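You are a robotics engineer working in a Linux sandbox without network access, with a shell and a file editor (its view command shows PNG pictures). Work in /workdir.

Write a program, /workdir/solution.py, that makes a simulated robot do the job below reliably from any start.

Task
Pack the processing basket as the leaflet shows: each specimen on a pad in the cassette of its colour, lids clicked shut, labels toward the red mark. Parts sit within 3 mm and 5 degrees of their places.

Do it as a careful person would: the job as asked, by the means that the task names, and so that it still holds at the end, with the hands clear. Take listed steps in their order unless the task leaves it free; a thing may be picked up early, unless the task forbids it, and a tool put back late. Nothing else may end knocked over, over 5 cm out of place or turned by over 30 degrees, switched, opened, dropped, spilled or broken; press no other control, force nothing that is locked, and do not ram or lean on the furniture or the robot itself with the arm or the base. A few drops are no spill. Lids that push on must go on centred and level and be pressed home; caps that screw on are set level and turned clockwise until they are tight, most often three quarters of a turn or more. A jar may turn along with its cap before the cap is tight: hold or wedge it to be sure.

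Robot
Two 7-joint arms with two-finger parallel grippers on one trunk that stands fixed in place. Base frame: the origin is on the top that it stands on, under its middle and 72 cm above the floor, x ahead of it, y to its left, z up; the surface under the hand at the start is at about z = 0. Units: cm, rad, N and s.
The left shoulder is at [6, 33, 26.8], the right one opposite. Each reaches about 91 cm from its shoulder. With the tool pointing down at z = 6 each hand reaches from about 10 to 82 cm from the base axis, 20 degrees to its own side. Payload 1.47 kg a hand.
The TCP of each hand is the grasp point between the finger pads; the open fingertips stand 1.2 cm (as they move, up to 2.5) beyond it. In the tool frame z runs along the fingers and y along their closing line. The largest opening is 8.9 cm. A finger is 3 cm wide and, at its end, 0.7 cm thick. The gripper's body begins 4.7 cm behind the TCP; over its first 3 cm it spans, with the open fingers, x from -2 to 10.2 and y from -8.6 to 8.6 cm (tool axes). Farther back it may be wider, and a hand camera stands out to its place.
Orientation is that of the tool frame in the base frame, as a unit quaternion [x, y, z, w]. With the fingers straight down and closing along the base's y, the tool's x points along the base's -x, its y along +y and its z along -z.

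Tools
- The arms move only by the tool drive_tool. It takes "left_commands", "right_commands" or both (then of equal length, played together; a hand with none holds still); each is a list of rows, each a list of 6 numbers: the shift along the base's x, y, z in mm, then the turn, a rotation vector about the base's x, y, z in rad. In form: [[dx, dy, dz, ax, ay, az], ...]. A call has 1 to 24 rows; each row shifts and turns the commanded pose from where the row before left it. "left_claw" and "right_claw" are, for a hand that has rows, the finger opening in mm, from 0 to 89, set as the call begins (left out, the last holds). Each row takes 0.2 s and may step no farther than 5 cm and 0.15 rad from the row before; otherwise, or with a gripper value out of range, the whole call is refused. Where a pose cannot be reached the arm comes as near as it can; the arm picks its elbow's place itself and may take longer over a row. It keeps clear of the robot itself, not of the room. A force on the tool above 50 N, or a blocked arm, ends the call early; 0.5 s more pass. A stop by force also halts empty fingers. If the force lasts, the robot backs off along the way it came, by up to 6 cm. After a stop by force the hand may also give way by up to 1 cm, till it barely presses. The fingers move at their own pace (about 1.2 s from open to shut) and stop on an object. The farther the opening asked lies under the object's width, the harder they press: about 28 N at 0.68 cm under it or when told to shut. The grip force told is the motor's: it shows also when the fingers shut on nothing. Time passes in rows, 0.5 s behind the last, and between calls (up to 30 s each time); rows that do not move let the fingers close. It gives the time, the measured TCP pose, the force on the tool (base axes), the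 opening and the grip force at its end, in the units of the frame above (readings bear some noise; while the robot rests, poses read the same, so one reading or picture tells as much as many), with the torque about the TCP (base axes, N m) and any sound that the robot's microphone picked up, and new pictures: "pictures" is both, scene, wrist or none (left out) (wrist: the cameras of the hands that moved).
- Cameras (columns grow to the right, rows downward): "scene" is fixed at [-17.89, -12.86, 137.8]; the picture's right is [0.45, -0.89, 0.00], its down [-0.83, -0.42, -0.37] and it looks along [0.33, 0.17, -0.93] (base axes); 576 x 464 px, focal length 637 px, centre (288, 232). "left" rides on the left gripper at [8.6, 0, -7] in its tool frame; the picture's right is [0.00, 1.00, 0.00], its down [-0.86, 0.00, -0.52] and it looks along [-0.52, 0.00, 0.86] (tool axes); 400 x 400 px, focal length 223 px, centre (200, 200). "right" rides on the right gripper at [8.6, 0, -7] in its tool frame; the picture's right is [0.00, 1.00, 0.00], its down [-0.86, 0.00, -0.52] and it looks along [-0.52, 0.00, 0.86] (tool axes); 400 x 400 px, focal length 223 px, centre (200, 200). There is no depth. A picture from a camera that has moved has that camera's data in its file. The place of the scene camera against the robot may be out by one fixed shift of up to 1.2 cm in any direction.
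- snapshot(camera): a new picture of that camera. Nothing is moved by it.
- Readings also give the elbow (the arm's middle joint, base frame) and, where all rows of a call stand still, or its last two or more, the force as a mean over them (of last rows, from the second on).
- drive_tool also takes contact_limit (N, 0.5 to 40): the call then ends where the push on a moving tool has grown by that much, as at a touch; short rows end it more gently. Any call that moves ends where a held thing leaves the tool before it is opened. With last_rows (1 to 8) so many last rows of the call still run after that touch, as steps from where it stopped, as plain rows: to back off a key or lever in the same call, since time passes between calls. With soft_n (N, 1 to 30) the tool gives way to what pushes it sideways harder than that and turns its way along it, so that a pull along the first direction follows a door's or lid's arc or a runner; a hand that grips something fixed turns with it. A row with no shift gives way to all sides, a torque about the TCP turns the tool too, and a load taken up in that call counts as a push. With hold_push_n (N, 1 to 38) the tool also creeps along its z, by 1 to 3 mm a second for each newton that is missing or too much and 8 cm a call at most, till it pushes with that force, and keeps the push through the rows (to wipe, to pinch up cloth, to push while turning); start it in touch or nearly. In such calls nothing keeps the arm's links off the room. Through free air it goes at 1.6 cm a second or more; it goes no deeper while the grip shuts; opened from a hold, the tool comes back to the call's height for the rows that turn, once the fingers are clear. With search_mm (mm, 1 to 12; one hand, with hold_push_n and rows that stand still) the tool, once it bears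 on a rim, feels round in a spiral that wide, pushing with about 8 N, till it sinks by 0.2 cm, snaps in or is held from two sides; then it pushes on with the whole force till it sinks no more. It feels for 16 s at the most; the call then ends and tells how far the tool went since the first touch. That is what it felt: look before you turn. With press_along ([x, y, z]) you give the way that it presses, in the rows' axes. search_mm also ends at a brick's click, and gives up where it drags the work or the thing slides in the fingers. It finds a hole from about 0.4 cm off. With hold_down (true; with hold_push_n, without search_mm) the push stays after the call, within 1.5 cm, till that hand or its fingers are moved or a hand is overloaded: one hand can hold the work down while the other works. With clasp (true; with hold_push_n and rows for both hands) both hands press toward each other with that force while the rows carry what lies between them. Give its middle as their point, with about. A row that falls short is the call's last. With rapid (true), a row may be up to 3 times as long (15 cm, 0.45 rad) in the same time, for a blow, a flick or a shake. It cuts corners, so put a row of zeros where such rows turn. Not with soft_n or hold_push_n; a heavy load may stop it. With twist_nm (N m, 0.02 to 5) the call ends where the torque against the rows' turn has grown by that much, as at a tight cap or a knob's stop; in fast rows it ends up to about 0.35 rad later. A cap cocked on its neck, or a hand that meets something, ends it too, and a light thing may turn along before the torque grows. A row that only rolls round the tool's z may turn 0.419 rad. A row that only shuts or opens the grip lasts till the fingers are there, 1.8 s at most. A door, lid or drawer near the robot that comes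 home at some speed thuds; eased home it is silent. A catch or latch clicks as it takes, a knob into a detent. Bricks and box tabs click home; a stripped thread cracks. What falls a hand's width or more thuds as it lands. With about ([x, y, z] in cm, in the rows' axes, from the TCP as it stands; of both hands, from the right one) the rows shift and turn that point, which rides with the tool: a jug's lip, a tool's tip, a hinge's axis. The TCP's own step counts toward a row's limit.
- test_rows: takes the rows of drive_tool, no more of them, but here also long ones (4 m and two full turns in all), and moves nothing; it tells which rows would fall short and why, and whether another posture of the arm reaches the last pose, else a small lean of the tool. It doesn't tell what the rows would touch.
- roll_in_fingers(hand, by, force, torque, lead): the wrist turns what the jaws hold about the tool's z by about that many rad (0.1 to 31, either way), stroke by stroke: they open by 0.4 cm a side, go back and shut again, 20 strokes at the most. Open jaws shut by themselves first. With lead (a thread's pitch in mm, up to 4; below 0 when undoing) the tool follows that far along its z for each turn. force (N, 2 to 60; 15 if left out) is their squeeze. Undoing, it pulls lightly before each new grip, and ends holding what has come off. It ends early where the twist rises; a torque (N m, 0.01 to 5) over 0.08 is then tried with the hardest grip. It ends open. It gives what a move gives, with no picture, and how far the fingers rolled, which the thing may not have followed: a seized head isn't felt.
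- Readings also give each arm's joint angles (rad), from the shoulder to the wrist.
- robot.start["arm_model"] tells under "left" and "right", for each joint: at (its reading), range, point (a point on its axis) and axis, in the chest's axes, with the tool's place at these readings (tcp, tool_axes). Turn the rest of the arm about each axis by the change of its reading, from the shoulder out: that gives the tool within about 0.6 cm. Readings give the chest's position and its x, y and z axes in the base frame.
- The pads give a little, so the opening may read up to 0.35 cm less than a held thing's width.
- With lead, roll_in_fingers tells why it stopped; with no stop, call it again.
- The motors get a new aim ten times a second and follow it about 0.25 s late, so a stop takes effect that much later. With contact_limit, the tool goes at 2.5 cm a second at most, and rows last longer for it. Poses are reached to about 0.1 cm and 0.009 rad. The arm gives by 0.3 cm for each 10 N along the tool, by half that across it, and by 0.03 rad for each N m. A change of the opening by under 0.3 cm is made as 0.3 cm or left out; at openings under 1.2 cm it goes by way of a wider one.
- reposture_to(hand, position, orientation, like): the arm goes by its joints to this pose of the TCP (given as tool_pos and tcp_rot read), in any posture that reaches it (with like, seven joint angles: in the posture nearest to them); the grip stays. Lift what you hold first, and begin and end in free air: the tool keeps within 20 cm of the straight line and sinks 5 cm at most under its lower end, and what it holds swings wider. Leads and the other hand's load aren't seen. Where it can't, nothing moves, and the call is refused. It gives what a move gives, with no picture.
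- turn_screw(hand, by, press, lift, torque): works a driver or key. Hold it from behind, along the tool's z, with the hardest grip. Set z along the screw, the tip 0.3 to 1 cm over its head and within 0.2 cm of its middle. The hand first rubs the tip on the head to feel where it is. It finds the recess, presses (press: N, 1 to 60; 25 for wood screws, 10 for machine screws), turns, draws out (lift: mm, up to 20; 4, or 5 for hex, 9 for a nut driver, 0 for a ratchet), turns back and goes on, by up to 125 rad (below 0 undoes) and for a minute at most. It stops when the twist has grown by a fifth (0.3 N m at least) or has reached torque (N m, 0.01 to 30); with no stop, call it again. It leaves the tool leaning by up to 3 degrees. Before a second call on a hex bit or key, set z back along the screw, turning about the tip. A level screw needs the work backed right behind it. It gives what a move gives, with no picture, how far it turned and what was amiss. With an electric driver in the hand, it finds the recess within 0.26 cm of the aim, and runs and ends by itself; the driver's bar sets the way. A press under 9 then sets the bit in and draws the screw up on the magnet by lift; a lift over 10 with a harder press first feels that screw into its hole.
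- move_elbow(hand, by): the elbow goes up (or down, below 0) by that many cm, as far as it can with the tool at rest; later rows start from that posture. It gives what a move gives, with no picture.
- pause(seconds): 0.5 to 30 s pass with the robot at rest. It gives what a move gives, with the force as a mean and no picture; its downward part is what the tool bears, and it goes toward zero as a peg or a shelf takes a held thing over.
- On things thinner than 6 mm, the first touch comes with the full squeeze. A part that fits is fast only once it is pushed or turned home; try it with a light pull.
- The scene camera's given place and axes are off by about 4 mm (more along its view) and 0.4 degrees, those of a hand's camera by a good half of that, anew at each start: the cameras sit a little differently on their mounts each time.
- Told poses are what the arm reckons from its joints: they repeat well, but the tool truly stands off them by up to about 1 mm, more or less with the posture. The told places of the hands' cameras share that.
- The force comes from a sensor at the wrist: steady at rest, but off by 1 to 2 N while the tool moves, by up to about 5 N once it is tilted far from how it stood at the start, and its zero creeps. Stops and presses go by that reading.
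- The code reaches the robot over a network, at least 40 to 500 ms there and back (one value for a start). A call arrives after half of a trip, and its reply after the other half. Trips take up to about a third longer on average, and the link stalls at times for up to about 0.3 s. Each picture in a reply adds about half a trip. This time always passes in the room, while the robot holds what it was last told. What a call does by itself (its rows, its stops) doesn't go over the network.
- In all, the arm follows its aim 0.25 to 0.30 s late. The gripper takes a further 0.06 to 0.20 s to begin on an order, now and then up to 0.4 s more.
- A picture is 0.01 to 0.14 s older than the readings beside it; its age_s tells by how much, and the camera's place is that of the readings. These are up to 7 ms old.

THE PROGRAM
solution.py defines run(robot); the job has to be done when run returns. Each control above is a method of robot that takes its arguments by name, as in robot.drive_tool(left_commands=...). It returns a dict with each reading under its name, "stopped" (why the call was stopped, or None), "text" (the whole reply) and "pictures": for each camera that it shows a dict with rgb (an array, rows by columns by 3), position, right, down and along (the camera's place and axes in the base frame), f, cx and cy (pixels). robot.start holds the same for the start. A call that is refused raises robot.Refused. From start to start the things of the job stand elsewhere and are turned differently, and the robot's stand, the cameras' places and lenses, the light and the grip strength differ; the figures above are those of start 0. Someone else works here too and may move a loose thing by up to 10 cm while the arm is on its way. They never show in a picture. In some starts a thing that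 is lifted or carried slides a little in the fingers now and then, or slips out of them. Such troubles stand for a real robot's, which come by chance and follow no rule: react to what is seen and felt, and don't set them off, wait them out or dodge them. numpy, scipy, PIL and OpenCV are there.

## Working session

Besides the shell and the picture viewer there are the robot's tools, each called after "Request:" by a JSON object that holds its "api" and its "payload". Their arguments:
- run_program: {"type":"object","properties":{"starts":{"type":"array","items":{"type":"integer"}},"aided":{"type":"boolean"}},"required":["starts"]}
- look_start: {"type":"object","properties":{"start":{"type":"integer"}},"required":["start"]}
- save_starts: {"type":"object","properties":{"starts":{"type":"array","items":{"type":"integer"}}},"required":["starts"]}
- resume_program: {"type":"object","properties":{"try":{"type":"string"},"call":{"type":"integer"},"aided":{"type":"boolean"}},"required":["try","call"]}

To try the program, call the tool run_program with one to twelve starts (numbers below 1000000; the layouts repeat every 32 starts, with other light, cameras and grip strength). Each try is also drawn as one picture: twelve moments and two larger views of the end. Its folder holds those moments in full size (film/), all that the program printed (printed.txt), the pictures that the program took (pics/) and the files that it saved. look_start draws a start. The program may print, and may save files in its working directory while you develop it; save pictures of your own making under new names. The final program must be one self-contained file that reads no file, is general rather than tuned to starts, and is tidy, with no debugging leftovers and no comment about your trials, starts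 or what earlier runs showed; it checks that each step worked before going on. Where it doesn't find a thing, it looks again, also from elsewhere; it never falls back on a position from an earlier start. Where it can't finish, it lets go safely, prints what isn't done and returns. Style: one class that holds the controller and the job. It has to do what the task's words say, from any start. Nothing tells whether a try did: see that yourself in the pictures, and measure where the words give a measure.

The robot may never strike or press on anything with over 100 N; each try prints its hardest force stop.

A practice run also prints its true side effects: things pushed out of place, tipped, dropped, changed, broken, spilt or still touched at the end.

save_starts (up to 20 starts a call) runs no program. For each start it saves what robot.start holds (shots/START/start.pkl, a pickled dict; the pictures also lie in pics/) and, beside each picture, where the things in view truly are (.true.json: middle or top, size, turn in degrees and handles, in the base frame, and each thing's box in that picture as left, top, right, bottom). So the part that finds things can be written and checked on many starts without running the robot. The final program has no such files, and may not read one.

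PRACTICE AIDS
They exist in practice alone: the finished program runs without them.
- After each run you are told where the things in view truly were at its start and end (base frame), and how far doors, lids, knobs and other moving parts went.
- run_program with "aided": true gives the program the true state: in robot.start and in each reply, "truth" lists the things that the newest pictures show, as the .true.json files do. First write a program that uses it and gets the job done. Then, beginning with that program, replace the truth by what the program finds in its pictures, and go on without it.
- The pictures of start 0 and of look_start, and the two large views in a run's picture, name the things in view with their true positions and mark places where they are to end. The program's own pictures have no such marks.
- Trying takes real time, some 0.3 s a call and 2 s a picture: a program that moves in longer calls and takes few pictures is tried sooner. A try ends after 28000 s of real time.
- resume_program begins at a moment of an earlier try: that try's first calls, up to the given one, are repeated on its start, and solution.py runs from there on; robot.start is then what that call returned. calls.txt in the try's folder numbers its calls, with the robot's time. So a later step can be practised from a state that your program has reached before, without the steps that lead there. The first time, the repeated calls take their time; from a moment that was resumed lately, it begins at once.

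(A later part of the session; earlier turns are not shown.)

View /tmp/m1.png

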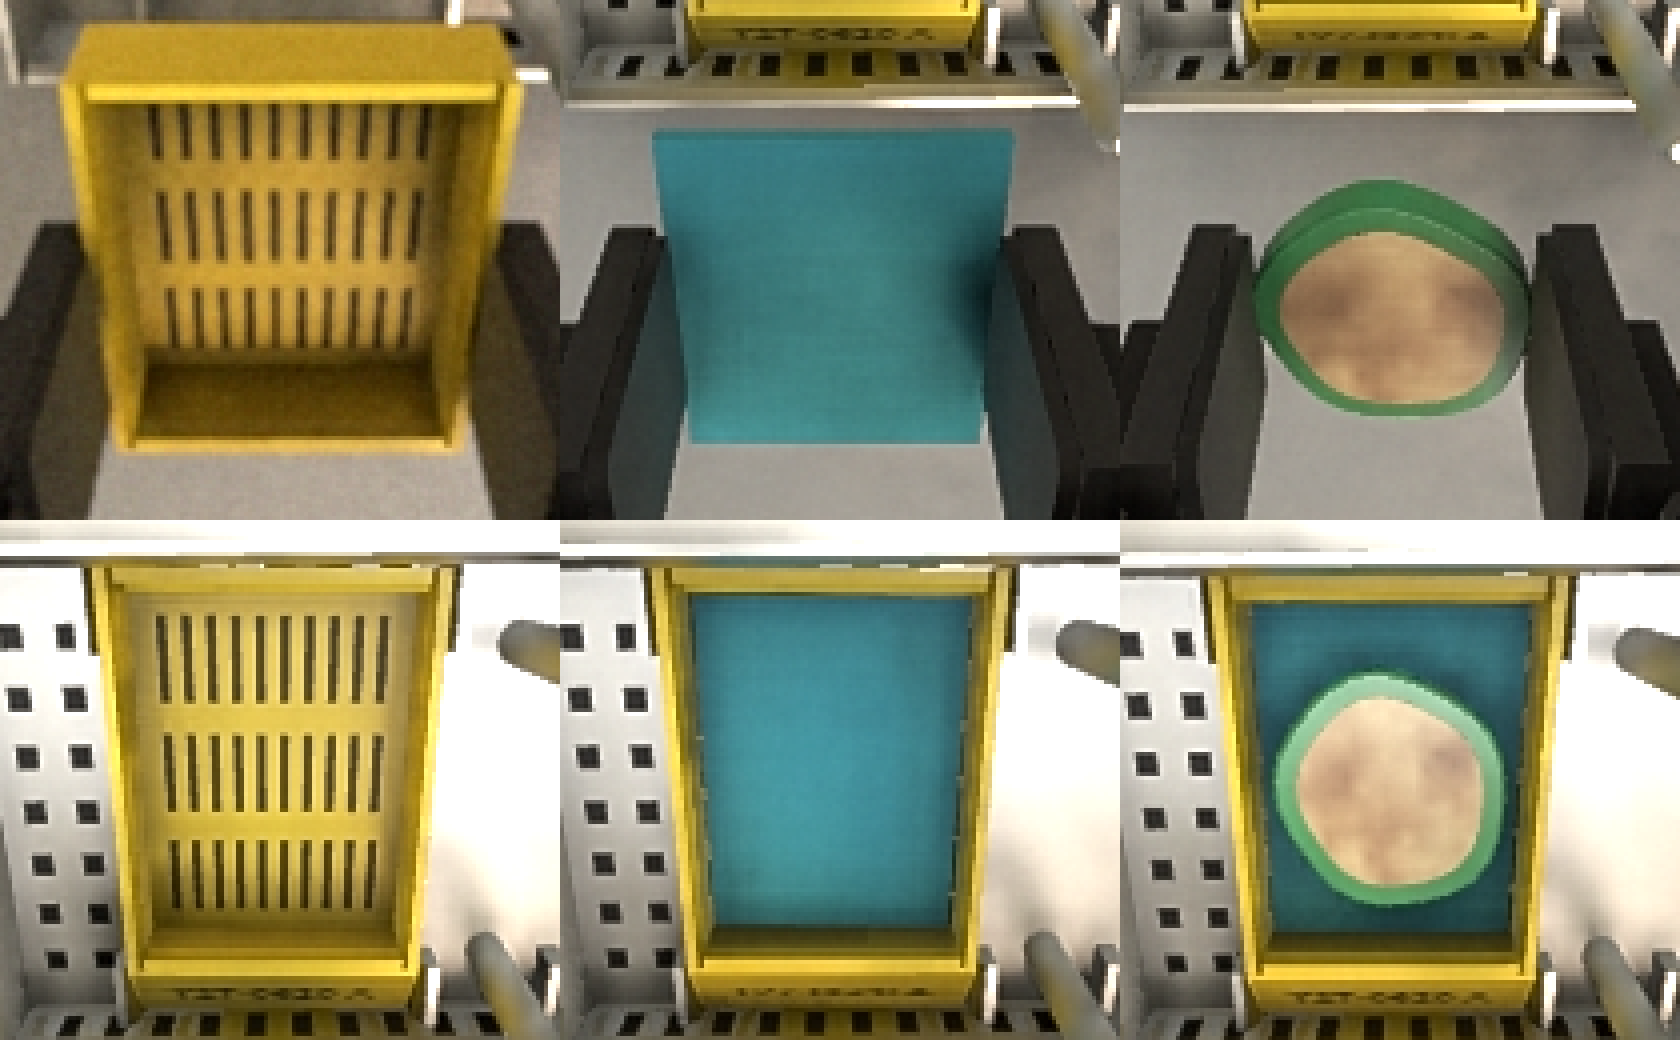

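```bash
cd /workdir && cat > dev/vision.py <<'E'
import numpy as np, cv2
from types import SimpleNamespace as Record
from scipy.optimize import least_squares
from scipy.spatial.transform import Rotation

def frame(shift=(0,0,0), turn=(0,0,0)):
    T=np.eye(4); T[:3,:3]=cv2.Rodrigues(np.array(turn,float))[0]; T[:3,3]=shift; return T
def upright(x,y,z,yaw): return frame((x,y,z),(0,0,yaw))
def carry(T,P): return P@T[:3,:3].T+T[:3,3]
def yaw_of(T): return np.arctan2(-T[0,1],T[1,1])
def tilt_of(T): return np.arccos(np.clip(abs(T[2,2]),0,1))
def wrap(a,period=2*np.pi): return (a+period/2)%period-period/2
inv=np.linalg.inv
def finger_tip(w): return np.sqrt(5.5**2-(w/2-0.8885)**2)-3.004
def mirrored(*boxes):
    return [(min(a*x0,a*x1),max(a*x0,a*x1),min(b*y0,b*y1),max(b*y0,b*y1),z0,z1) for x0,x1,y0,y1,z0,z1 in boxes for a in ((1,) if x0==-x1 else (1,-1)) for b in ((1,) if y0==-y1 else (1,-1))]
def holes(z): return [(s*(1.8+.95*i),.95*j,z,.185,.185) for s in (-1,1) for i in range(8) for j in range(-3,4)]
def slots(y,z): return [(.4*i-1.8,y+1.8*j,z,.075,.65) for i in range(10) for j in (-1,0,1)]
def rack(z): return mirrored((-9.4,9.4,-4.15,4.15,z-.3,z-.02),(-9.4,9.4,3.85,4.15,z,z+2.25),(9.1,9.4,-4.15,4.15,z,z+2.25),(1.1,1.4,2.65,3.85,z,z+1.3),(6.8,7.1,2.65,3.85,z,z+1.3))
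def prism(outline): return [(s*x,y,z) for x,y,z in outline for s in (-1,1)]
def shape(size,solids,marks=(),hull=(),cell=.2,step=6,period=np.pi):
    return Record(size=np.array(size),solids=np.array(solids),marks=np.reshape(marks,(-1,5)),hull=np.reshape(hull,(-1,3)),cell=cell,step=np.radians(step),period=period)
SHAPES={
 'basket':shape((18.8,8.3,4.),rack(1.8)+mirrored((-.35,.35,2.35,3.05,1.8,7.7)),holes(1.8),cell=.11875,step=2),
 'tier':shape((18.8,8.3,2.6),rack(.3),holes(.3),cell=.11875,step=2),
 'cover':shape((18.8,8.3,2.8),[(-9.4,9.4,-4.15,4.15,0,.28),(-2,2,-.65,.65,.3,2.8)],holes(.3),cell=.11875,step=2),
 'cassette':shape((5.2,7.5,1.7),mirrored((2.3,2.6,-2.45,3.75,0,1.7),(-2.6,2.6,3.45,3.75,0,1.7),(-2.6,2.6,-2.45,-2.15,0,1.7),(-2.6,2.6,-3.75,3.75,0,.18),(-2.6,2.6,-3.1,-2.45,0,1.)),slots(.65,.2),
    prism([(2.6,3.75,0),(2.6,3.75,1.7),(2.6,-2.45,1.7),(2.6,-3.75,.35),(2.6,-3.75,0)]),period=2*np.pi),
 'lid':shape((5.2,6.2,.6),[(-2.6,2.6,-3.1,3.1,.2,.58)],slots(0,.6),cell=.1,step=3),
 'pad':shape((4.4,5.4,.4),[(-2.2,2.2,-2.7,2.7,0,.4)],hull=prism([(2.2,y,z) for y in (-2.7,2.7) for z in (0,.4)])),
 'specimen':shape((3.8,3.8,.7),[(-1.7,1.7,-1.7,1.7,0,.7)],hull=[(1.87*np.cos(a),1.87*np.sin(a),z) for a in np.arange(24)*np.pi/12 for z in (0,.7)],step=180),
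}
# hue (typical, from, to) and the least saturation
COLOURS={'orange':(24,8,36,.5),'yellow':(48,36,72,.45),'green':(135,95,168,.22),'teal':(191,170,203,.3),'blue':(214,203,240,.28),'red':(358,335,372,.4)}
def part(kind,colour=None,pose=None): return Record(kind=kind,shape=SHAPES[kind],colour=colour,pose=pose)

class Vision:
    def develop(s,pic,mount=np.eye(4),blockers=()):
        rgb=pic['rgb'].astype('f4')+1
        level=rgb.mean(2); lit=(level>45)&(level<235)
        rgb/=np.median((rgb/level[...,None])[lit],0)
        rgb=cv2.GaussianBlur(rgb,(0,0),.5); grey=rgb.mean(2)
        band=cv2.GaussianBlur(grey,(0,0),3)-grey
        dark=band/np.sqrt(cv2.GaussianBlur(band**2,(0,0),5)+(2+.03*grey)**2)
        hsv=cv2.cvtColor(cv2.GaussianBlur(rgb,(0,0),.6),cv2.COLOR_RGB2HSV)
        maps={'grey':grey,'dark':np.clip(dark,-1.5,1.5)}
        for name,(_,low,high,least) in COLOURS.items():
            maps[name]=(((hsv[...,0]-low)%360<high-low)*(hsv[...,2]>22)*np.clip((hsv[...,1]-least)*10+.5,0,1)).astype('f4')
        told=np.eye(4); told[:3,:3]=Rotation.from_matrix(np.transpose([pic['right'],pic['down'],pic['along']])).as_matrix(); told[:3,3]=pic['position']
        lens=np.array([[pic['f'],0,pic['cx']-.5],[0,pic['f'],pic['cy']-.5],[0,0,1]])
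        return Record(rgb=rgb,maps=maps,told=told,eye=told@mount,lens=lens,blockers=list(blockers))
    @staticmethod
    def gripper(tool,w):
        t=finger_tip(w)
        return [(tool,np.array(mirrored((-1.5,1.5,w/2+.08,w/2+1.1,t-5,t),(-2,2,w/2+.4,8,-6,t-3.2),(-2,3.6,-8,8,-9,-4.7))))]
    @staticmethod
    def project(view,P,eye=None):
        Q=carry(inv(view.eye if eye is None else eye),P)@view.lens.T
        return Q[...,:2]/np.maximum(Q[...,2:],1e-3)
    def sample(s,view,image,P):
        uv=s.project(view,P).astype('f4').reshape(len(P),-1,2)
        return cv2.remap(image,uv,None,cv2.INTER_LINEAR).reshape(P.shape[:-1]+image.shape[2:])
    def visible(s,view,P,solids):
        uv=s.project(view,P); seen=((uv>3)&(uv<np.array(view.rgb.shape[1::-1])-4)).all(1)
        for T,boxes in solids+view.blockers:
            a=carry(inv(T),P); d=carry(inv(T),view.eye[:3,3])-a+1e-9
            t=(boxes.reshape(-1,1,3,2)-a[...,None])/d[...,None]
            enter,leave=t.min(3).max(2),t.max(3).min(2)
            seen&=~((enter<leave)&(leave>.004)&(enter<1)).any(0)
        return seen
    @staticmethod
    def tint(colour,against=None):
        def chroma(name):
            c=cv2.cvtColor(np.float32([[[COLOURS[name][0],1,1]]]),cv2.COLOR_HSV2RGB)[0,0]; c=c-c.mean(); return c/np.linalg.norm(c)
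        c=chroma(colour)
        if against: c=c-max(0,c@chroma(against))*chroma(against)
        return c/(c@chroma(colour))

    # ---- coarse search
    def layers(s,members,cell):
        half=np.max([abs(carry(m.pose,np.array([[1,1,0],[-1,1,0],[1,-1,0],[-1,-1,0]])*m.shape.size/2)).max(0)[:2] for m in members],0)+.9
        nx,ny=np.ceil(half/cell).astype(int)
        X,Y=np.meshgrid(np.arange(-nx,nx+1)*cell,np.arange(-ny,ny+1)*cell)
        free=np.ones(X.shape,bool); layers={}
        for m in reversed(members):
            x,y,_=np.moveaxis(carry(inv(m.pose),np.dstack([X,Y,0*X+m.pose[2,3]])),2,0)
            out=np.maximum(abs(x)-m.shape.size[0]/2,abs(y)-m.shape.size[1]/2)
            if m.kind=='specimen':
                out=np.hypot(x,y)-1.9
            if len(m.shape.marks) and cell<.15:
                ink=sum(np.clip((hx-abs(x-mx))/cell+.5,0,1)*np.clip((hy-abs(y-my))/cell+.5,0,1) for mx,my,_,hx,hy in m.shape.marks)
                plate=free&(out<(0 if m.kind=='lid' else -.4))
                if (ink*plate).sum()>1:
                    key=('dark',round(m.pose[2,3]+m.shape.marks[0,2],1))
                    layers[key]=layers.get(key,0)+(ink-ink[plate].mean())*plate
            if m.colour:
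                inside=free&(out<0)&(out>(-.45 if m.kind=='specimen' else -9))
                around=(out>.3)&(out<.9)|(out<-.7)&(m.kind=='specimen')
                if inside.sum()*cell**2>3:
                    layers[m.colour,round(m.pose[2,3]+m.shape.size[2]*.7,1)]=(inside/inside.sum()-around/around.sum())*4/cell**2
            free&=out>0
        total=sum(w[w>0].sum() for w in layers.values())
        return [(name,z,(w/total).astype('f4')) for (name,z),w in layers.items()]
    def search(s,view,members,guess,radius,spread,count=1):
        base=members[0].shape; cell=base.cell; layers=s.layers(members,cell)
        ny,nx=np.array(layers[0][2].shape)//2; n=int(radius/cell)
        turns=np.arange(-int(spread/base.step),int(spread/base.step)+1)*base.step
        found=[]
        for turn in turns:
            T=guess@frame(turn=(0,0,turn)); M=view.lens@(inv(view.eye)@T)[:3]; score=0
            for name,z,weights in layers:
                H=M@[[cell,0,-(n+nx)*cell],[0,cell,-(n+ny)*cell],[0,0,z],[0,0,1]]
                flat=cv2.warpPerspective(view.maps[name],H,(2*(n+nx)+1,2*(n+ny)+1),flags=cv2.INTER_LINEAR|cv2.WARP_INVERSE_MAP)
                score=score+cv2.matchTemplate(flat,weights,cv2.TM_CCORR)
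            for _ in range(count):
                _,best,_,(u,v)=cv2.minMaxLoc(score)
                found.append((best,T@frame(((u-n)*cell,(v-n)*cell,0))))
                cv2.circle(score,(u,v),int(base.size[:2].min()*.8/cell),-9,-1)
        peaks=[]
        for best,T in sorted(found,key=lambda f:-f[0]):
            if all(np.linalg.norm((T-U)[:3,3])>base.size[:2].min()*.8 for _,U in peaks): peaks.append((best,T))
            if len(peaks)==count: break
        return peaks

    # ---- fine fit
    def outline(s,view,m,T):
        V=carry(T,m.shape.hull); ring=cv2.convexHull(s.project(view,V).astype('f4'),returnPoints=False)[:,0]
        P=[];D=[]
        for a,b in zip(V[ring],V[np.roll(ring,-1)]):
            length=np.linalg.norm(b-a); n=int(length/.42)
            P+=[a+(b-a)*(k+.5)/n for k in range(n)]; D+=[(b-a)/length]*n
        P,D=np.array(P),np.array(D)
        N=np.cross(D,P-view.eye[:3,3]); N/=np.linalg.norm(N,axis=1)[:,None]
        N*=np.sign(((P-V.mean(0))*N).sum(1))[:,None]
        return P,N,D*.12
    def probe(s,view,members,pose,span,around=(),against=None):
        """Where the marks and coloured outlines near their expected places lie in the picture."""
        placed=[(pose@m.pose,m.shape.solids) for m in members]; around=[(m.pose,m.shape.solids) for m in around]
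        rows=[]
        for m,(T,_) in zip(members,placed):
            sets=[]
            for axis in (0,1) if len(m.shape.marks) and span<.35 else ():
                M=m.shape.marks; P=carry(T,M[:,:3]); N=np.tile(T[:3,axis],(len(P),1)); half=M[0,3+axis]
                seen=s.visible(view,P+N*(half+.08),placed+around)&s.visible(view,P-N*(half+.08),placed+around)
                sets.append((P[seen],N[seen],np.tile(T[:3,1-axis]*M[0,4-axis]*.5,(seen.sum(),1)),half,view.maps['grey']))
            if m.colour and len(members)==1:
                P,N,D=s.outline(view,m,T); seen=s.visible(view,P+N*.05,around)
                sets.append((P[seen],N[seen],D[seen],0,view.rgb@s.tint(m.colour,against)))
            for P,N,D,half,image in sets:
                if not len(P): continue
                t=np.linspace(-1,1,21)*(min(span,.19) if 0<half<.1 else span)
                def profile(offset):
                    return s.sample(view,image,P[:,None,None]+N[:,None,None]*(t+offset)[:,None,None]+D[:,None,None]*np.array([[-1],[0],[1]])).mean(2)
                if half:
                    light=profile(half+.07)+profile(-half-.07)
                    gain=(light-profile(half-.07)-profile(.07-half))/(light.mean(1,keepdims=True)+10)
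                else:
                    inner=profile(-.06); gain=(inner-profile(.06))/(np.percentile(inner,75)+15)
                k=gain.argmax(1).clip(1,len(t)-2); i=np.arange(len(P)); a,b,c=gain[i,k-1],gain[i,k],gain[i,k+1]
                good=(b>=np.maximum(a,c))&(b>.05)
                shift=t[k]+(t[1]-t[0])*np.clip((c-a)/(2*(2*b-a-c)+1e-6),-1,1)
                Q=P+N*shift[:,None]; uv=s.project(view,Q); along=s.project(view,Q+D*.1)-uv
                across=along[:,::-1]*[1,-1]/np.linalg.norm(along,axis=1)[:,None]
                rows.append(np.c_[carry(inv(pose),P),uv,across,good*np.clip(b/max(np.median(b),.1),0,1)])
        return np.vstack(rows) if rows else np.zeros((0,8))
    def misfit(s,view,found,pose,eye=None,scale=1.):
        return ((s.project(view,carry(pose,found[:,:3]*[scale,scale,1]),eye)-found[:,3:5])*found[:,5:7]).sum(1)
    def fit(s,views,members,pose,slack,spans=(.25,.2),prior=None,**context):
        """Least-squares pose; slack is the prior spread of its shift and turn in its own axes."""
        prior=pose if prior is None else prior
        rough=members[0].kind=='specimen'; noise=1.5 if rough else .3
        slack=np.r_[slack,.04 if rough else 1e-5]
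        d=inv(prior)@pose; x=np.r_[d[:3,3],cv2.Rodrigues(d[:3,:3])[0][:,0],0]; x=np.clip(x,-3*slack,3*slack)
        for span in spans:
            found=[s.probe(v,members,pose,span,**context) for v in views]; weight=np.concatenate([f[:,7] for f in found])
            if (weight>0).sum()<8: return Record(pose=pose,share=0,count=0,found=found,scale=1)
            def errors(x): return np.concatenate([s.misfit(v,f,prior@frame(x[:3],x[3:6]),scale=1+x[6]) for v,f in zip(views,found)])
            for width in (span*12,span*5,1):
                e=errors(x); J=np.transpose([(errors(x+dx)-e)/1e-4 for dx in np.eye(7)*1e-4])
                w=weight/(1+(e/(max(width,2*noise) if width!=1 else 2*noise))**2)/noise**2/3
                x=x-np.linalg.solve(J.T*w@J+np.diag(slack**-2),J.T*w@e+x/slack**2)
            pose=prior@frame(x[:3],x[3:6])
        hit=(weight>0)&(abs(errors(x))<2.3*noise)
        return Record(pose=pose,share=hit.mean(),count=hit.sum(),found=found,scale=1+x[6],rms=np.sqrt(np.mean(errors(x)[hit]**2)) if hit.any() else 9)
E
cat > dev/tv1.py <<'E'
import sys,pickle,time; sys.path.insert(0,'/workdir/dev')
from vision import *
np.set_printoptions(precision=2,suppress=True,linewidth=170)
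V=Vision()
def load(run): return {l['name']:l for l in pickle.load(open(f'/workdir/runs/{run}/log.pkl','rb'))}
def tool(l):
    T=np.eye(4); T[:3,:3]=Rotation.from_quat(l['rot']).as_matrix(); T[:3,3]=l['pos']; return T
def view(l,mount=np.eye(4)): return V.develop(l['pic'],mount,V.gripper(tool(l),l['width']))
def fmt(T): return '[%.2f %.2f %.2f yaw %.1f tilt %.1f]'%(*T[:3,3],np.degrees(yaw_of(T)),np.degrees(tilt_of(T)))
I=np.eye(4)
def calibrate(views,members,pose):
    x=np.zeros(9)
    fs=[]
    for v in views:
        T=V.search(v,members,pose,1.5,.05)[0][1]; f=V.fit([v],members,T,[1,1,.4,.01,.01,.1]); fs.append(f.found[0]); print('  ',fmt(f.pose),round(f.share,2),f.count,round(f.rms,2))
    def res(x):
        T=pose@upright(x[6],x[7],0,x[8])
        return np.concatenate([V.misfit(v,f,T,v.told@frame(x[:3],x[3:6]))*f[:,7] for v,f in zip(views,fs)]+[x[:3]/.25*.5,x[3:6]/.005*.5])
    r=least_squares(res,x,loss='soft_l1',f_scale=.4); print('mount',r.x[:3],r.x[3:6]*1000,fmt(pose@upright(r.x[6],r.x[7],0,r.x[8])),np.median(abs(r.fun)))
    return frame(r.x[:3],r.x[3:6])
if __name__=='__main__':
    L8=load('008_start7'); L=load('009_start7')
    B=upright(23.6,6.6,0,np.radians(-105))
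    M={'left':calibrate([view(L8[f'basket_{k}']) for k in range(4)],[part('basket',None,I)],B)}
    M['right']=calibrate([view(L8[f'lid_{k}']) for k in range(3)],[part('lid',None,I)],upright(37.1,-19,1.1,-np.pi/2))
    pickle.dump(M,open('/tmp/m7.pkl','wb'))
    def T_of(t): return upright(*t['centre'][:2],t['centre'][2]-t['size'][2]/2,np.radians(t['yaw']))
    for tag,kind,col,name in (('cass','cassette','yellow','large'),('pad','pad','teal','pad'),('spec','specimen','green','spec'),('lid','lid',None,'lid')):
        for k in range(7):
            l=L[f'{tag}_{k}']; v=view(l,M[l['hand']])
            ref=np.array(l['pos'][:2])+(tool(l)[:2,0]*(4 if k==0 else 5) if k in (0,6) else 0)
            t=min([t for t in l['truth'] if name in t['name']],key=lambda t:np.linalg.norm(t['centre'][:2]-ref)); T=T_of(t)
            mem=[part(kind,col,I)]; t0=time.time()
            sc,G=V.search(v,mem,T@upright(.4,-.3,0,.04),2,.15)[0]
            ctx={}
            if k>=4: ctx['around']=[part('basket',None,B)]+([part('cassette','yellow',B@upright(-4.1,0,1.8,0))] if kind!='cassette' else [])
            if k==6 and kind in('pad','specimen'): ctx['against']='yellow' if kind=='pad' else 'teal'
            f=V.fit([v],mem,G,[1,1,.4,.05,.05,.1],spans=(.5,.25,.2) if col else (.25,.2),**ctx)
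            print(tag,k,'true',fmt(T),'coarse %.2f'%sc,fmt(G),'fit',fmt(f.pose),'%.2f %d %.2f s%.3f'%(f.share,f.count,f.rms,f.scale),'%.2fs'%(time.time()-t0))
E
python3 dev/tv1.py
```

```text
   [23.42 6.52 -0.36 yaw -104.3 tilt 0.1] 1.0 210 0.07
   [23.54 6.37 -0.35 yaw -104.3 tilt 0.3] 1.0 211 0.08
   [23.74 6.37 -0.34 yaw -104.3 tilt 0.3] 1.0 218 0.07
   [23.75 6.50 -0.34 yaw -104.4 tilt 0.3] 1.0 211 0.07
mount [-0.07  0.45 -0.3 ] [  8.45   0.27 -14.47] [23.61 6.51 0.00 yaw -103.5 tilt 0.0] 0.16174713126911033
   [37.17 -19.03 1.07 yaw -89.7 tilt 0.0] 1.0 60 0.11
   [37.14 -18.97 1.07 yaw -89.6 tilt 0.1] 1.0 60 0.06
   [37.06 -18.95 1.04 yaw -89.7 tilt 0.1] 1.0 60 0.06
mount [ 0.04  0.05 -0.04] [1.8  1.89 1.09] [37.10 -19.02 1.10 yaw -89.7 tilt 0.0] 0.0716209047857981
cass 0 true [32.20 47.70 0.45 yaw -90.0 tilt 0.0] coarse 0.98 [32.48 47.92 0.45 yaw -87.7 tilt 0.0] fit [32.32 47.79 0.57 yaw -88.7 tilt 0.4] 1.00 118 0.17 s1.000 0.02s
cass 1 true [32.20 47.70 0.45 yaw -90.0 tilt 0.0] coarse 0.98 [32.88 47.74 0.45 yaw -87.7 tilt 0.0] fit [32.20 47.71 0.47 yaw -88.7 tilt 0.2] 1.00 90 0.22 s1.000 0.01s
cass 2 true [32.20 47.60 4.35 yaw -90.0 tilt 0.0] coarse 0.96 [32.88 47.64 4.35 yaw -87.7 tilt 0.0] fit [32.20 47.66 4.39 yaw -89.0 tilt 0.7] 0.86 77 0.22 s1.000 0.01s
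cass 3 true [19.90 12.00 7.85 yaw -105.0 tilt 0.0] coarse 0.92 [20.33 11.71 7.85 yaw -102.7 tilt 0.0] fit [19.85 11.94 7.95 yaw -104.2 tilt 1.0] 0.83 75 0.21 s1.000 0.01s
cass 4 true [24.60 10.60 4.35 yaw -105.0 tilt 0.0] coarse 0.91 [25.27 10.46 4.35 yaw -102.7 tilt 0.0] fit [24.59 10.58 4.36 yaw -104.0 tilt 0.3] 0.89 80 0.24 s1.000 0.02s
cass 5 true [24.70 10.60 1.95 yaw -105.0 tilt 0.0] coarse 0.81 [24.20 10.73 1.95 yaw -102.7 tilt 0.0] fit [24.64 10.53 1.98 yaw -103.8 tilt 1.0] 0.86 60 0.27 s1.000 0.02s
cass 6 true [24.70 10.60 1.85 yaw -105.0 tilt 0.0] coarse 0.96 [24.59 10.64 1.85 yaw -102.7 tilt 0.0] fit [24.74 10.61 1.92 yaw -104.3 tilt 3.6] 0.74 78 0.26 s1.000 0.02s
pad 0 true [20.90 -11.10 1.10 yaw -90.0 tilt 0.0] coarse 1.00 [20.98 -11.08 1.10 yaw -87.7 tilt 0.0] fit [20.96 -11.02 1.06 yaw -89.7 tilt 1.1] 1.00 44 0.08 s1.000 0.01s
pad 1 true [20.90 -11.10 1.10 yaw -90.0 tilt 0.0] coarse 1.00 [20.78 -11.09 1.10 yaw -87.7 tilt 0.0] fit [20.83 -11.07 1.06 yaw -89.7 tilt 1.4] 0.98 43 0.27 s1.000 0.01s
pad 2 true [21.00 -11.10 5.10 yaw -90.0 tilt 0.0] coarse 0.97 [21.08 -11.08 5.10 yaw -87.7 tilt 0.0] fit [20.85 -11.05 4.96 yaw -90.0 tilt 0.7] 0.95 42 0.26 s1.000 0.01s
pad 3 true [20.40 11.70 8.80 yaw -105.0 tilt 0.0] coarse 1.00 [20.48 11.69 8.80 yaw -102.7 tilt 0.0] fit [20.36 11.76 8.71 yaw -105.0 tilt 0.9] 0.89 39 0.27 s1.000 0.01s
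pad 4 true [25.20 10.40 6.20 yaw -105.0 tilt 0.0] coarse 1.00 [25.28 10.39 6.20 yaw -102.7 tilt 0.0] fit [25.17 10.43 6.09 yaw -104.9 tilt 0.6] 0.93 41 0.28 s1.000 0.01s
pad 5 true [25.20 10.40 3.30 yaw -105.0 tilt 0.0] coarse 1.00 [25.33 10.59 3.30 yaw -102.7 tilt 0.0] fit [25.17 10.52 3.34 yaw -105.0 tilt 3.0] 0.80 35 0.27 s1.000 0.01s
pad 6 true [25.40 10.40 2.10 yaw -106.0 tilt 0.0] coarse 0.99 [25.48 10.39 2.10 yaw -103.7 tilt 0.0] fit [25.47 10.43 2.10 yaw -105.4 tilt 0.2] 1.00 20 0.10 s1.000 0.01s
spec 0 true [28.70 -11.00 0.95 yaw -90.0 tilt 0.0] coarse 0.64 [28.78 -10.98 0.95 yaw -87.7 tilt 0.0] fit [28.82 -10.99 0.99 yaw -87.6 tilt 0.2] 1.00 26 0.81 s1.008 0.01s
spec 1 true [28.70 -11.00 0.95 yaw -90.0 tilt 0.0] coarse 0.40 [28.98 -10.98 0.95 yaw -87.7 tilt 0.0] fit [28.84 -11.04 0.94 yaw -87.9 tilt 1.4] 1.00 26 0.89 s0.999 0.01s
spec 2 true [28.70 -11.00 4.95 yaw -90.0 tilt 0.0] coarse 0.38 [28.98 -10.98 4.95 yaw -87.7 tilt 0.0] fit [28.75 -11.03 4.89 yaw -87.8 tilt 2.0] 1.00 26 0.93 s0.992 0.01s
spec 3 true [20.40 11.60 8.65 yaw -105.0 tilt 0.0] coarse 0.55 [20.53 11.79 8.65 yaw -102.7 tilt 0.0] fit [20.39 11.68 8.61 yaw -102.8 tilt 1.9] 1.00 26 0.90 s0.996 0.01s
spec 4 true [25.30 10.30 6.05 yaw -100.0 tilt 0.0] coarse 0.52 [25.41 10.50 6.05 yaw -97.7 tilt 0.0] fit [25.25 10.36 5.95 yaw -98.1 tilt 1.0] 1.00 26 0.99 s0.991 0.01s
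spec 5 true [25.30 10.40 3.25 yaw -99.0 tilt 0.0] coarse 0.51 [25.39 10.40 3.25 yaw -96.7 tilt 0.0] fit [25.31 10.39 3.23 yaw -97.2 tilt 0.8] 1.00 22 1.16 s0.998 0.01s
spec 6 true [25.30 10.40 2.45 yaw -99.0 tilt 0.0] coarse 0.62 [25.39 10.40 2.45 yaw -96.7 tilt 0.0] fit [25.43 10.38 2.58 yaw -96.8 tilt 0.3] 1.00 19 0.70 s1.020 0.01s
lid 0 true [37.00 -11.00 1.10 yaw -90.0 tilt 0.0] coarse 1.66 [37.10 -11.00 1.10 yaw -90.7 tilt 0.0] fit [37.09 -10.99 1.12 yaw -89.7 tilt 0.5] 1.00 60 0.11 s1.000 0.01s
lid 1 true [37.00 -11.00 1.10 yaw -90.0 tilt 0.0] coarse 1.58 [37.10 -11.00 1.10 yaw -90.7 tilt 0.0] fit [37.08 -11.02 1.13 yaw -89.7 tilt 0.1] 1.00 60 0.05 s1.000 0.01s
lid 2 true [37.10 -11.00 5.10 yaw -90.0 tilt 0.0] coarse 1.69 [37.10 -11.00 5.10 yaw -90.7 tilt 0.0] fit [37.14 -11.01 5.15 yaw -90.0 tilt 0.2] 1.00 60 0.05 s1.000 0.01s
lid 3 true [20.40 11.60 8.60 yaw -105.0 tilt 0.0] coarse 1.43 [20.43 11.69 8.60 yaw -105.7 tilt 0.0] fit [20.44 11.65 8.66 yaw -105.1 tilt 0.1] 1.00 60 0.06 s1.000 0.01s
lid 4 true [25.20 10.30 6.00 yaw -105.0 tilt 0.0] coarse 1.64 [25.20 10.30 6.00 yaw -105.7 tilt 0.0] fit [25.26 10.27 6.08 yaw -105.1 tilt 0.1] 1.00 60 0.05 s1.000 0.01s
lid 5 true [25.20 10.40 3.30 yaw -105.0 tilt 0.0] coarse 1.66 [25.20 10.40 3.30 yaw -105.7 tilt 0.0] fit [25.31 10.37 3.38 yaw -105.1 tilt 0.1] 1.00 60 0.05 s1.000 0.01s
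lid 6 true [25.20 10.40 3.30 yaw -105.0 tilt 0.0] coarse 1.30 [25.33 10.46 3.30 yaw -105.7 tilt 0.0] fit [25.32 10.41 3.39 yaw -105.1 tilt 0.3] 1.00 60 0.08 s1.000 0.01s
```

```bash
cd /workdir && cat > dev/tv2.py <<'E'
from tv1 import *
L=load('009_start7'); M=pickle.load(open('/tmp/m7.pkl','rb'))
mem=[part('pad','teal',I)]
v0=view(L['pad_0'],M['right']); f0=V.fit([v0],mem,upright(20.9,-11.1,1.1,-np.pi/2),[1,1,.001,.0001,.0001,.1]); print(fmt(f0.pose))
G=inv(tool(L['pad_1']))@f0.pose; G[1,3]=0; print(G)
for k,T in ((0,f0.pose),(1,f0.pose),(2,tool(L['pad_2'])@G),(3,tool(L['pad_3'])@G)):
    v=view(L[f'pad_{k}'],M['right']); F=V.probe(v,mem,T,.25); e=V.misfit(v,F,T)
    c=V.project(v,T[None,:3,3])[0]; e*=np.sign(((F[:,3:5]-c)*F[:,5:7]).sum(1))
    print(k)
    for name,m in (('+x',F[:,0]>2.19),('-x',F[:,0]<-2.19),('+y',F[:,1]>2.69),('-y',F[:,1]<-2.69)): print('  ',name,'z',F[m,2].mean().round(2),e[m],F[m,7].round(1))
E
python3 dev/tv2.py
```

```text
[20.96 -11.03 1.10 yaw -89.7 tilt 0.0]
[[ 0.01  1.    0.    0.13]
 [ 1.   -0.01 -0.    0.  ]
 [-0.    0.   -1.    2.52]
 [ 0.    0.    0.    1.  ]]
0
   +x z 0.4 [ 0.04  0.05  0.13  0.03 -0.17 -0.04  0.02  0.04  0.05  0.07  0.12 -0.05] [1.  1.  1.  1.  1.  1.  1.  0.9 0.9 0.9 0.9 0.8]
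   -x z 0.4 [-0.01  0.04  0.04  0.08 -0.01 -0.01 -0.02  0.08 -0.02  0.03 -0.02  0.1 ] [0.8 0.9 0.9 0.9 1.  1.  1.  1.  1.  1.  1.  1. ]
   +y z -0.0 [0.12 0.13 0.2  0.18 0.03 0.21 0.07 0.21 0.23 0.22] [1. 1. 1. 1. 1. 1. 1. 1. 1. 1.]
   -y z 0.4 [0.35 0.3  0.36 0.32 0.31 0.33 0.33 0.35 0.33 0.24] [0.8 0.8 0.8 0.8 0.8 0.9 0.8 0.8 0.8 0.8]
1
   +x z 0.4 [-0.85 -0.85 -0.64 -0.82 -0.71 -0.63 -0.73 -0.59 -0.59 -0.57 -0.55 -0.71] [1.  1.  1.  1.  1.  1.  0.9 1.  1.  1.  1.  1. ]
   -x z 0.4 [0.8  0.89 1.11 0.99 0.96 0.89 0.9  0.98 0.88 0.89 0.88 1.02] [1. 1. 1. 1. 1. 1. 1. 1. 1. 1. 1. 1.]
   +y z -0.0 [2.66 2.92 2.9  3.05 3.1  3.1  1.85 1.89 1.66 2.12] [0.8 0.7 0.7 0.6 0.6 0.6 0.6 0.6 0.6 0.7]
   -y z 0.4 [ 0.02 -0.04 -0.13 -0.08 -0.06 -0.03 -0.02 -0.07 -0.07 -0.05] [0.9 1.  1.  1.  1.  1.  1.  1.  1.  1. ]
2
   +x z 0.4 [0.55 0.58 0.69 0.93 1.19 1.68 1.52 1.51 1.42 1.11 0.77 1.13] [1.  1.  1.  0.8 0.5 0.4 0.4 0.5 0.5 0.6 0.8 0.9]
   -x z 0.4 [0.35 0.34 0.6  1.25 1.25 1.48 1.36 1.59 1.16 0.88 0.82 0.87] [1.  0.8 0.5 0.4 0.4 0.4 0.5 0.5 0.7 1.  1.  1. ]
   +y z 0.0 [1.77 1.66 1.49 1.36 1.37 1.41 1.46 1.56 1.78 1.58] [1.  1.  1.  1.  1.  0.9 1.  1.  1.  1. ]
   -y z 0.4 [0.79 0.84 0.92 1.1  1.1  1.1  1.1  1.14 1.11 1.15] [1. 1. 1. 1. 1. 1. 1. 1. 1. 1.]
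3
   +x z 0.4 [-0.09  0.09  0.38  0.42 -3.15 -4.75  2.28  1.6   1.48  0.92  0.44  0.82] [1.  1.  0.8 0.6 0.2 0.  0.2 0.3 0.4 0.6 0.8 0.8]
   -x z 0.4 [0.45 0.19 0.69 1.29 1.21 1.49 1.38 1.47 1.29 0.85 0.79 0.81] [0.8 0.8 0.6 0.5 0.5 0.5 0.5 0.5 0.7 0.9 1.  1. ]
   +y z 0.0 [0.62 0.62 0.65 0.75 0.78 0.86 0.91 0.95 0.77 0.85] [1. 1. 1. 1. 1. 1. 1. 1. 1. 1.]
   -y z 0.4 [1.17 1.15 1.19 1.15 1.2  1.17 1.22 1.3  1.27 1.41] [1. 1. 1. 1. 1. 1. 1. 1. 1. 1.]
```

```bash
cd /workdir && cat > dev/tv3.py <<'E'
from tv1 import *
L=load('009_start7'); M=pickle.load(open('/tmp/m7.pkl','rb'))
for k in (1,2,3):
    v=view(L[f'pad_{k}'],M['right']); C=v.rgb@V.tint('teal')
    print(k); print(' grey',v.maps['grey'][193:207,185:215].mean(1).round()); print(' chr ',C[193:207,185:215].mean(1).round())
    print(' far grey',v.maps['grey'][270:281,185:215].mean(1).round()); print(' chr ',C[270:281,185:215].mean(1).round())
    print(' side grey',v.maps['grey'][207,149:161].round(),C[207,149:161].round())
    print(' finger grey',v.maps['grey'][245,153:168].round(),C[245,153:168].round())
    G=np.array([[0,1,0,.13],[1,0,0,0],[0,0,-1,2.56],[0,0,0,1.]])
    print(V.project(v,carry(tool(L[f'pad_{k}'])@G,np.array([[0,2.7,0],[0,2.7,.4],[0,-2.7,.4]]))))
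E
python3 dev/tv3.py
```

```text
1
 grey [22. 20. 19. 21. 35. 37. 44. 72. 72. 72. 72. 72. 72. 71.]
 chr  [-0.  0.  2.  7. 15. 22. 29. 37. 42. 43. 43. 43. 43. 43.]
 far grey [87. 88. 89. 89. 93. 96. 36. 14. 22. 25. 23.]
 chr  [46. 47. 48. 48. 47. 39. 23.  9.  3.  1.  0.]
 side grey [76. 76. 77. 78. 80. 78. 77. 76. 76. 76. 76. 75.] [-4. -4. -1.  9. 25. 38. 43. 44. 44. 44. 44. 44.]
 finger grey [84. 84. 81. 78. 78. 79. 76. 76. 76. 77. 78. 79. 78. 78. 79.] [-8. -8. -7. -5.  3. 17. 30. 37. 39. 40. 40. 41. 40. 41. 42.]
[[198.21 195.12]
 [198.17 199.25]
 [198.37 275.19]]
2
 grey [52. 51. 51. 51. 57. 60. 61. 69. 69. 69. 69. 69. 68. 68.]
 chr  [ 1.  1.  3.  9. 19. 30. 36. 39. 41. 41. 41. 41. 41. 41.]
 far grey [ 81.  83.  84.  85.  86.  90. 106. 106. 105. 106. 106.]
 chr  [43. 44. 45. 44. 40. 28. 11.  0. -3. -3. -3.]
 side grey [118. 120. 121. 125. 118.  76.  68.  70.  69.  69.  70.  69.] [-7. -7. -6. -2.  8. 22. 34. 39. 40. 41. 41. 41.]
 finger grey [35. 35. 34. 34. 32. 31. 35. 54. 56. 56. 57. 57. 57. 58. 60.] [11. 12. 12. 12. 11. 13. 17. 23. 27. 28. 28. 28. 28. 29. 30.]
[[198.04 195.21]
 [198.   199.37]
 [198.26 275.65]]
3
 grey [84. 86. 87. 87. 79. 71. 72. 78. 78. 79. 80. 79. 78. 77.]
 chr  [-4. -3. -2.  5. 17. 30. 39. 44. 46. 46. 47. 46. 46. 45.]
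 far grey [ 88.  90.  91.  91.  91.  97. 122. 123. 121. 121. 121.]
 chr  [47. 48. 48. 48. 43. 30. 14.  2. -1. -1. -1.]
 side grey [109. 109. 109. 108. 104.  85.  80.  82.  82.  82.  80.  81.] [ 2.  1.  3.  7. 19. 33. 43. 48. 48. 48. 48. 48.]
 finger grey [42. 42. 41. 40. 40. 39. 42. 61. 64. 63. 62. 62. 64. 65. 67.] [11. 11. 11. 11. 11. 13. 18. 26. 31. 33. 33. 32. 33. 34. 35.]
[[197.79 195.9 ]
 [197.75 200.07]
 [198.16 275.87]]
```

```bash
cd /workdir && python3 - <<'E'
import json,glob,numpy as np
def corners(t):
    a=np.radians(t['yaw']); R=np.array([[np.cos(a),-np.sin(a)],[np.sin(a),np.cos(a)]])
    return R,np.array(t['centre'][:2]),np.array(t['size'][:2])/2
for n in range(32):
    T=[]
    for f in glob.glob(f'shots/{n}/pics/*.true.json'):
        for t in json.load(open(f))['things']:
            if not any(t['name']==u['name'] and t['centre']==u['centre'] for u in T): T.append(t)
    out=[]
    for t in T:
        if t['name'] in ('processing basket','basket cover'): continue
        R,c,h=corners(t); ax=1 if t['name']=='upper tier' else 0
        best=9
        for s in (-1,1):
            for d in np.arange(0,3,.1):
                P=np.array([[s*(h[ax]+d),y] if ax==0 else [y,s*(h[ax]+d)] for y in np.linspace(-1.6,1.6,9)])@R.T+c
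                if any(u is not t and u['name']!='basket cover' and (abs((P-corners(u)[1])@corners(u)[0])<corners(u)[2]).all(1).any() for u in T): best=min(best,d); break
        if best<2.6 or t['foot_top_z'][0] not in (0.4,1.1,0.9) or t['tilt']: out.append((t['name'],round(best,1),t['foot_top_z'],t['tilt']))
    print(n,out,[t['yaw'] for t in T if t['name'] in('large cassette','upper tier','basket cover')],sorted(set(t['yaw'] for t in T if t['name'] in('biopsy pad','inked specimen','cassette lid'))))
E
```

```text
0 [('large cassette', np.float64(2.0), [0.4, 2.1], 0)] [-91.0, -91.0, -91.0, -168.0, -91.0, -91.0] [-91.0]
1 [] [-84.0, -84.0, -84.0, -84.0, -84.0, -84.0] [-84.0]
2 [] [-86.0, -86.0, -86.0, -86.0, -86.0, -86.0] [-85.0]
3 [] [-82.0, -82.0, -82.0, -82.0, -82.0, -82.0] [-84.0]
4 [('large cassette', np.float64(1.4), [0.4, 2.1], 0), ('large cassette', np.float64(1.4), [0.4, 2.1], 0)] [-92.0, -92.0, -92.0, -92.0, -91.0, -92.0] [-92.0]
5 [] [-88.0, -88.0, -88.0, -88.0, -88.0, -88.0] [-86.0]
6 [] [-96.0, 164.0, 83.0, -96.0, -96.0, -96.0] [-96.0]
7 [] [-90.0, -90.0, -90.0, -90.0, -90.0, -90.0] [-90.0]
8 [('large cassette', np.float64(2.2), [0.4, 2.1], 0)] [-91.0, -91.0, -91.0, -91.0, -180.0, -91.0] [-91.0]
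9 [] [-101.0, -1.0, -101.0, -101.0, -101.0, -101.0] [-102.0]
10 [] [-91.0, -91.0, -91.0, -91.0, -91.0, -91.0] [-90.0]
11 [] [-92.0, -92.0, -96.0, -92.0, -92.0, -92.0] [-92.0]
12 [] [-91.0, 89.0, -91.0, 86.0, -91.0, -91.0] [-91.0]
13 [('large cassette', np.float64(2.3), [0.4, 2.1], 0)] [-79.0, -79.0, -96.0, -79.0, -79.0, -79.0] [-83.0]
14 [] [-98.0, -98.0, -98.0, -98.0, -98.0, -98.0] [-100.0]
15 [] [-91.0, -91.0, -91.0, -91.0, -91.0, -91.0] [-95.0]
16 [] [-84.0, -84.0, -84.0, -84.0, -84.0, -84.0] [-84.0]
17 [] [-91.0, 92.0, -91.0, -91.0, -91.0, -91.0] [-91.0]
18 [] [-87.0, -87.0, -87.0, -87.0, -87.0, -87.0] [-87.0]
19 [] [-92.0, -92.0, -92.0, -92.0, -92.0, -92.0] [-91.0]
20 [('large cassette', np.float64(2.0), [0.4, 2.1], 0)] [-90.0, -90.0, -90.0, -90.0, 1.0, -90.0] [-90.0]
21 [] [-99.0, -97.0, -97.0, -97.0, -97.0, -97.0] [-97.0]
22 [] [-97.0, -97.0, -97.0, -97.0, -97.0, -97.0] [-101.0]
23 [] [-97.0, -4.0, -97.0, -97.0, -97.0, -97.0] [-94.0]
24 [] [-96.0, -94.0, -96.0, -96.0, -96.0, -96.0] [-97.0]
25 [] [-167.0, -167.0, -167.0, -167.0, -167.0, -167.0] [-169.0]
26 [] [-83.0, -83.0, -83.0, -83.0] [-81.0]
27 [('large cassette', np.float64(1.7), [0.4, 2.1], 0)] [-87.0, -87.0, -87.0, -87.0, -164.0, -87.0] [-87.0]
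28 [] [-90.0, -90.0, -90.0, -90.0, -90.0, -90.0] [-91.0]
29 [('large cassette', np.float64(1.3), [0.4, 2.1], 0)] [-87.0, -87.0, -87.0, -87.0, 128.0, -87.0] [-86.0]
30 [] [-92.0, -92.0, -92.0, -92.0, -92.0, -92.0] [-91.0]
31 [] [-98.0, -98.0, -98.0, -98.0, -98.0, -98.0] [-97.0]
```

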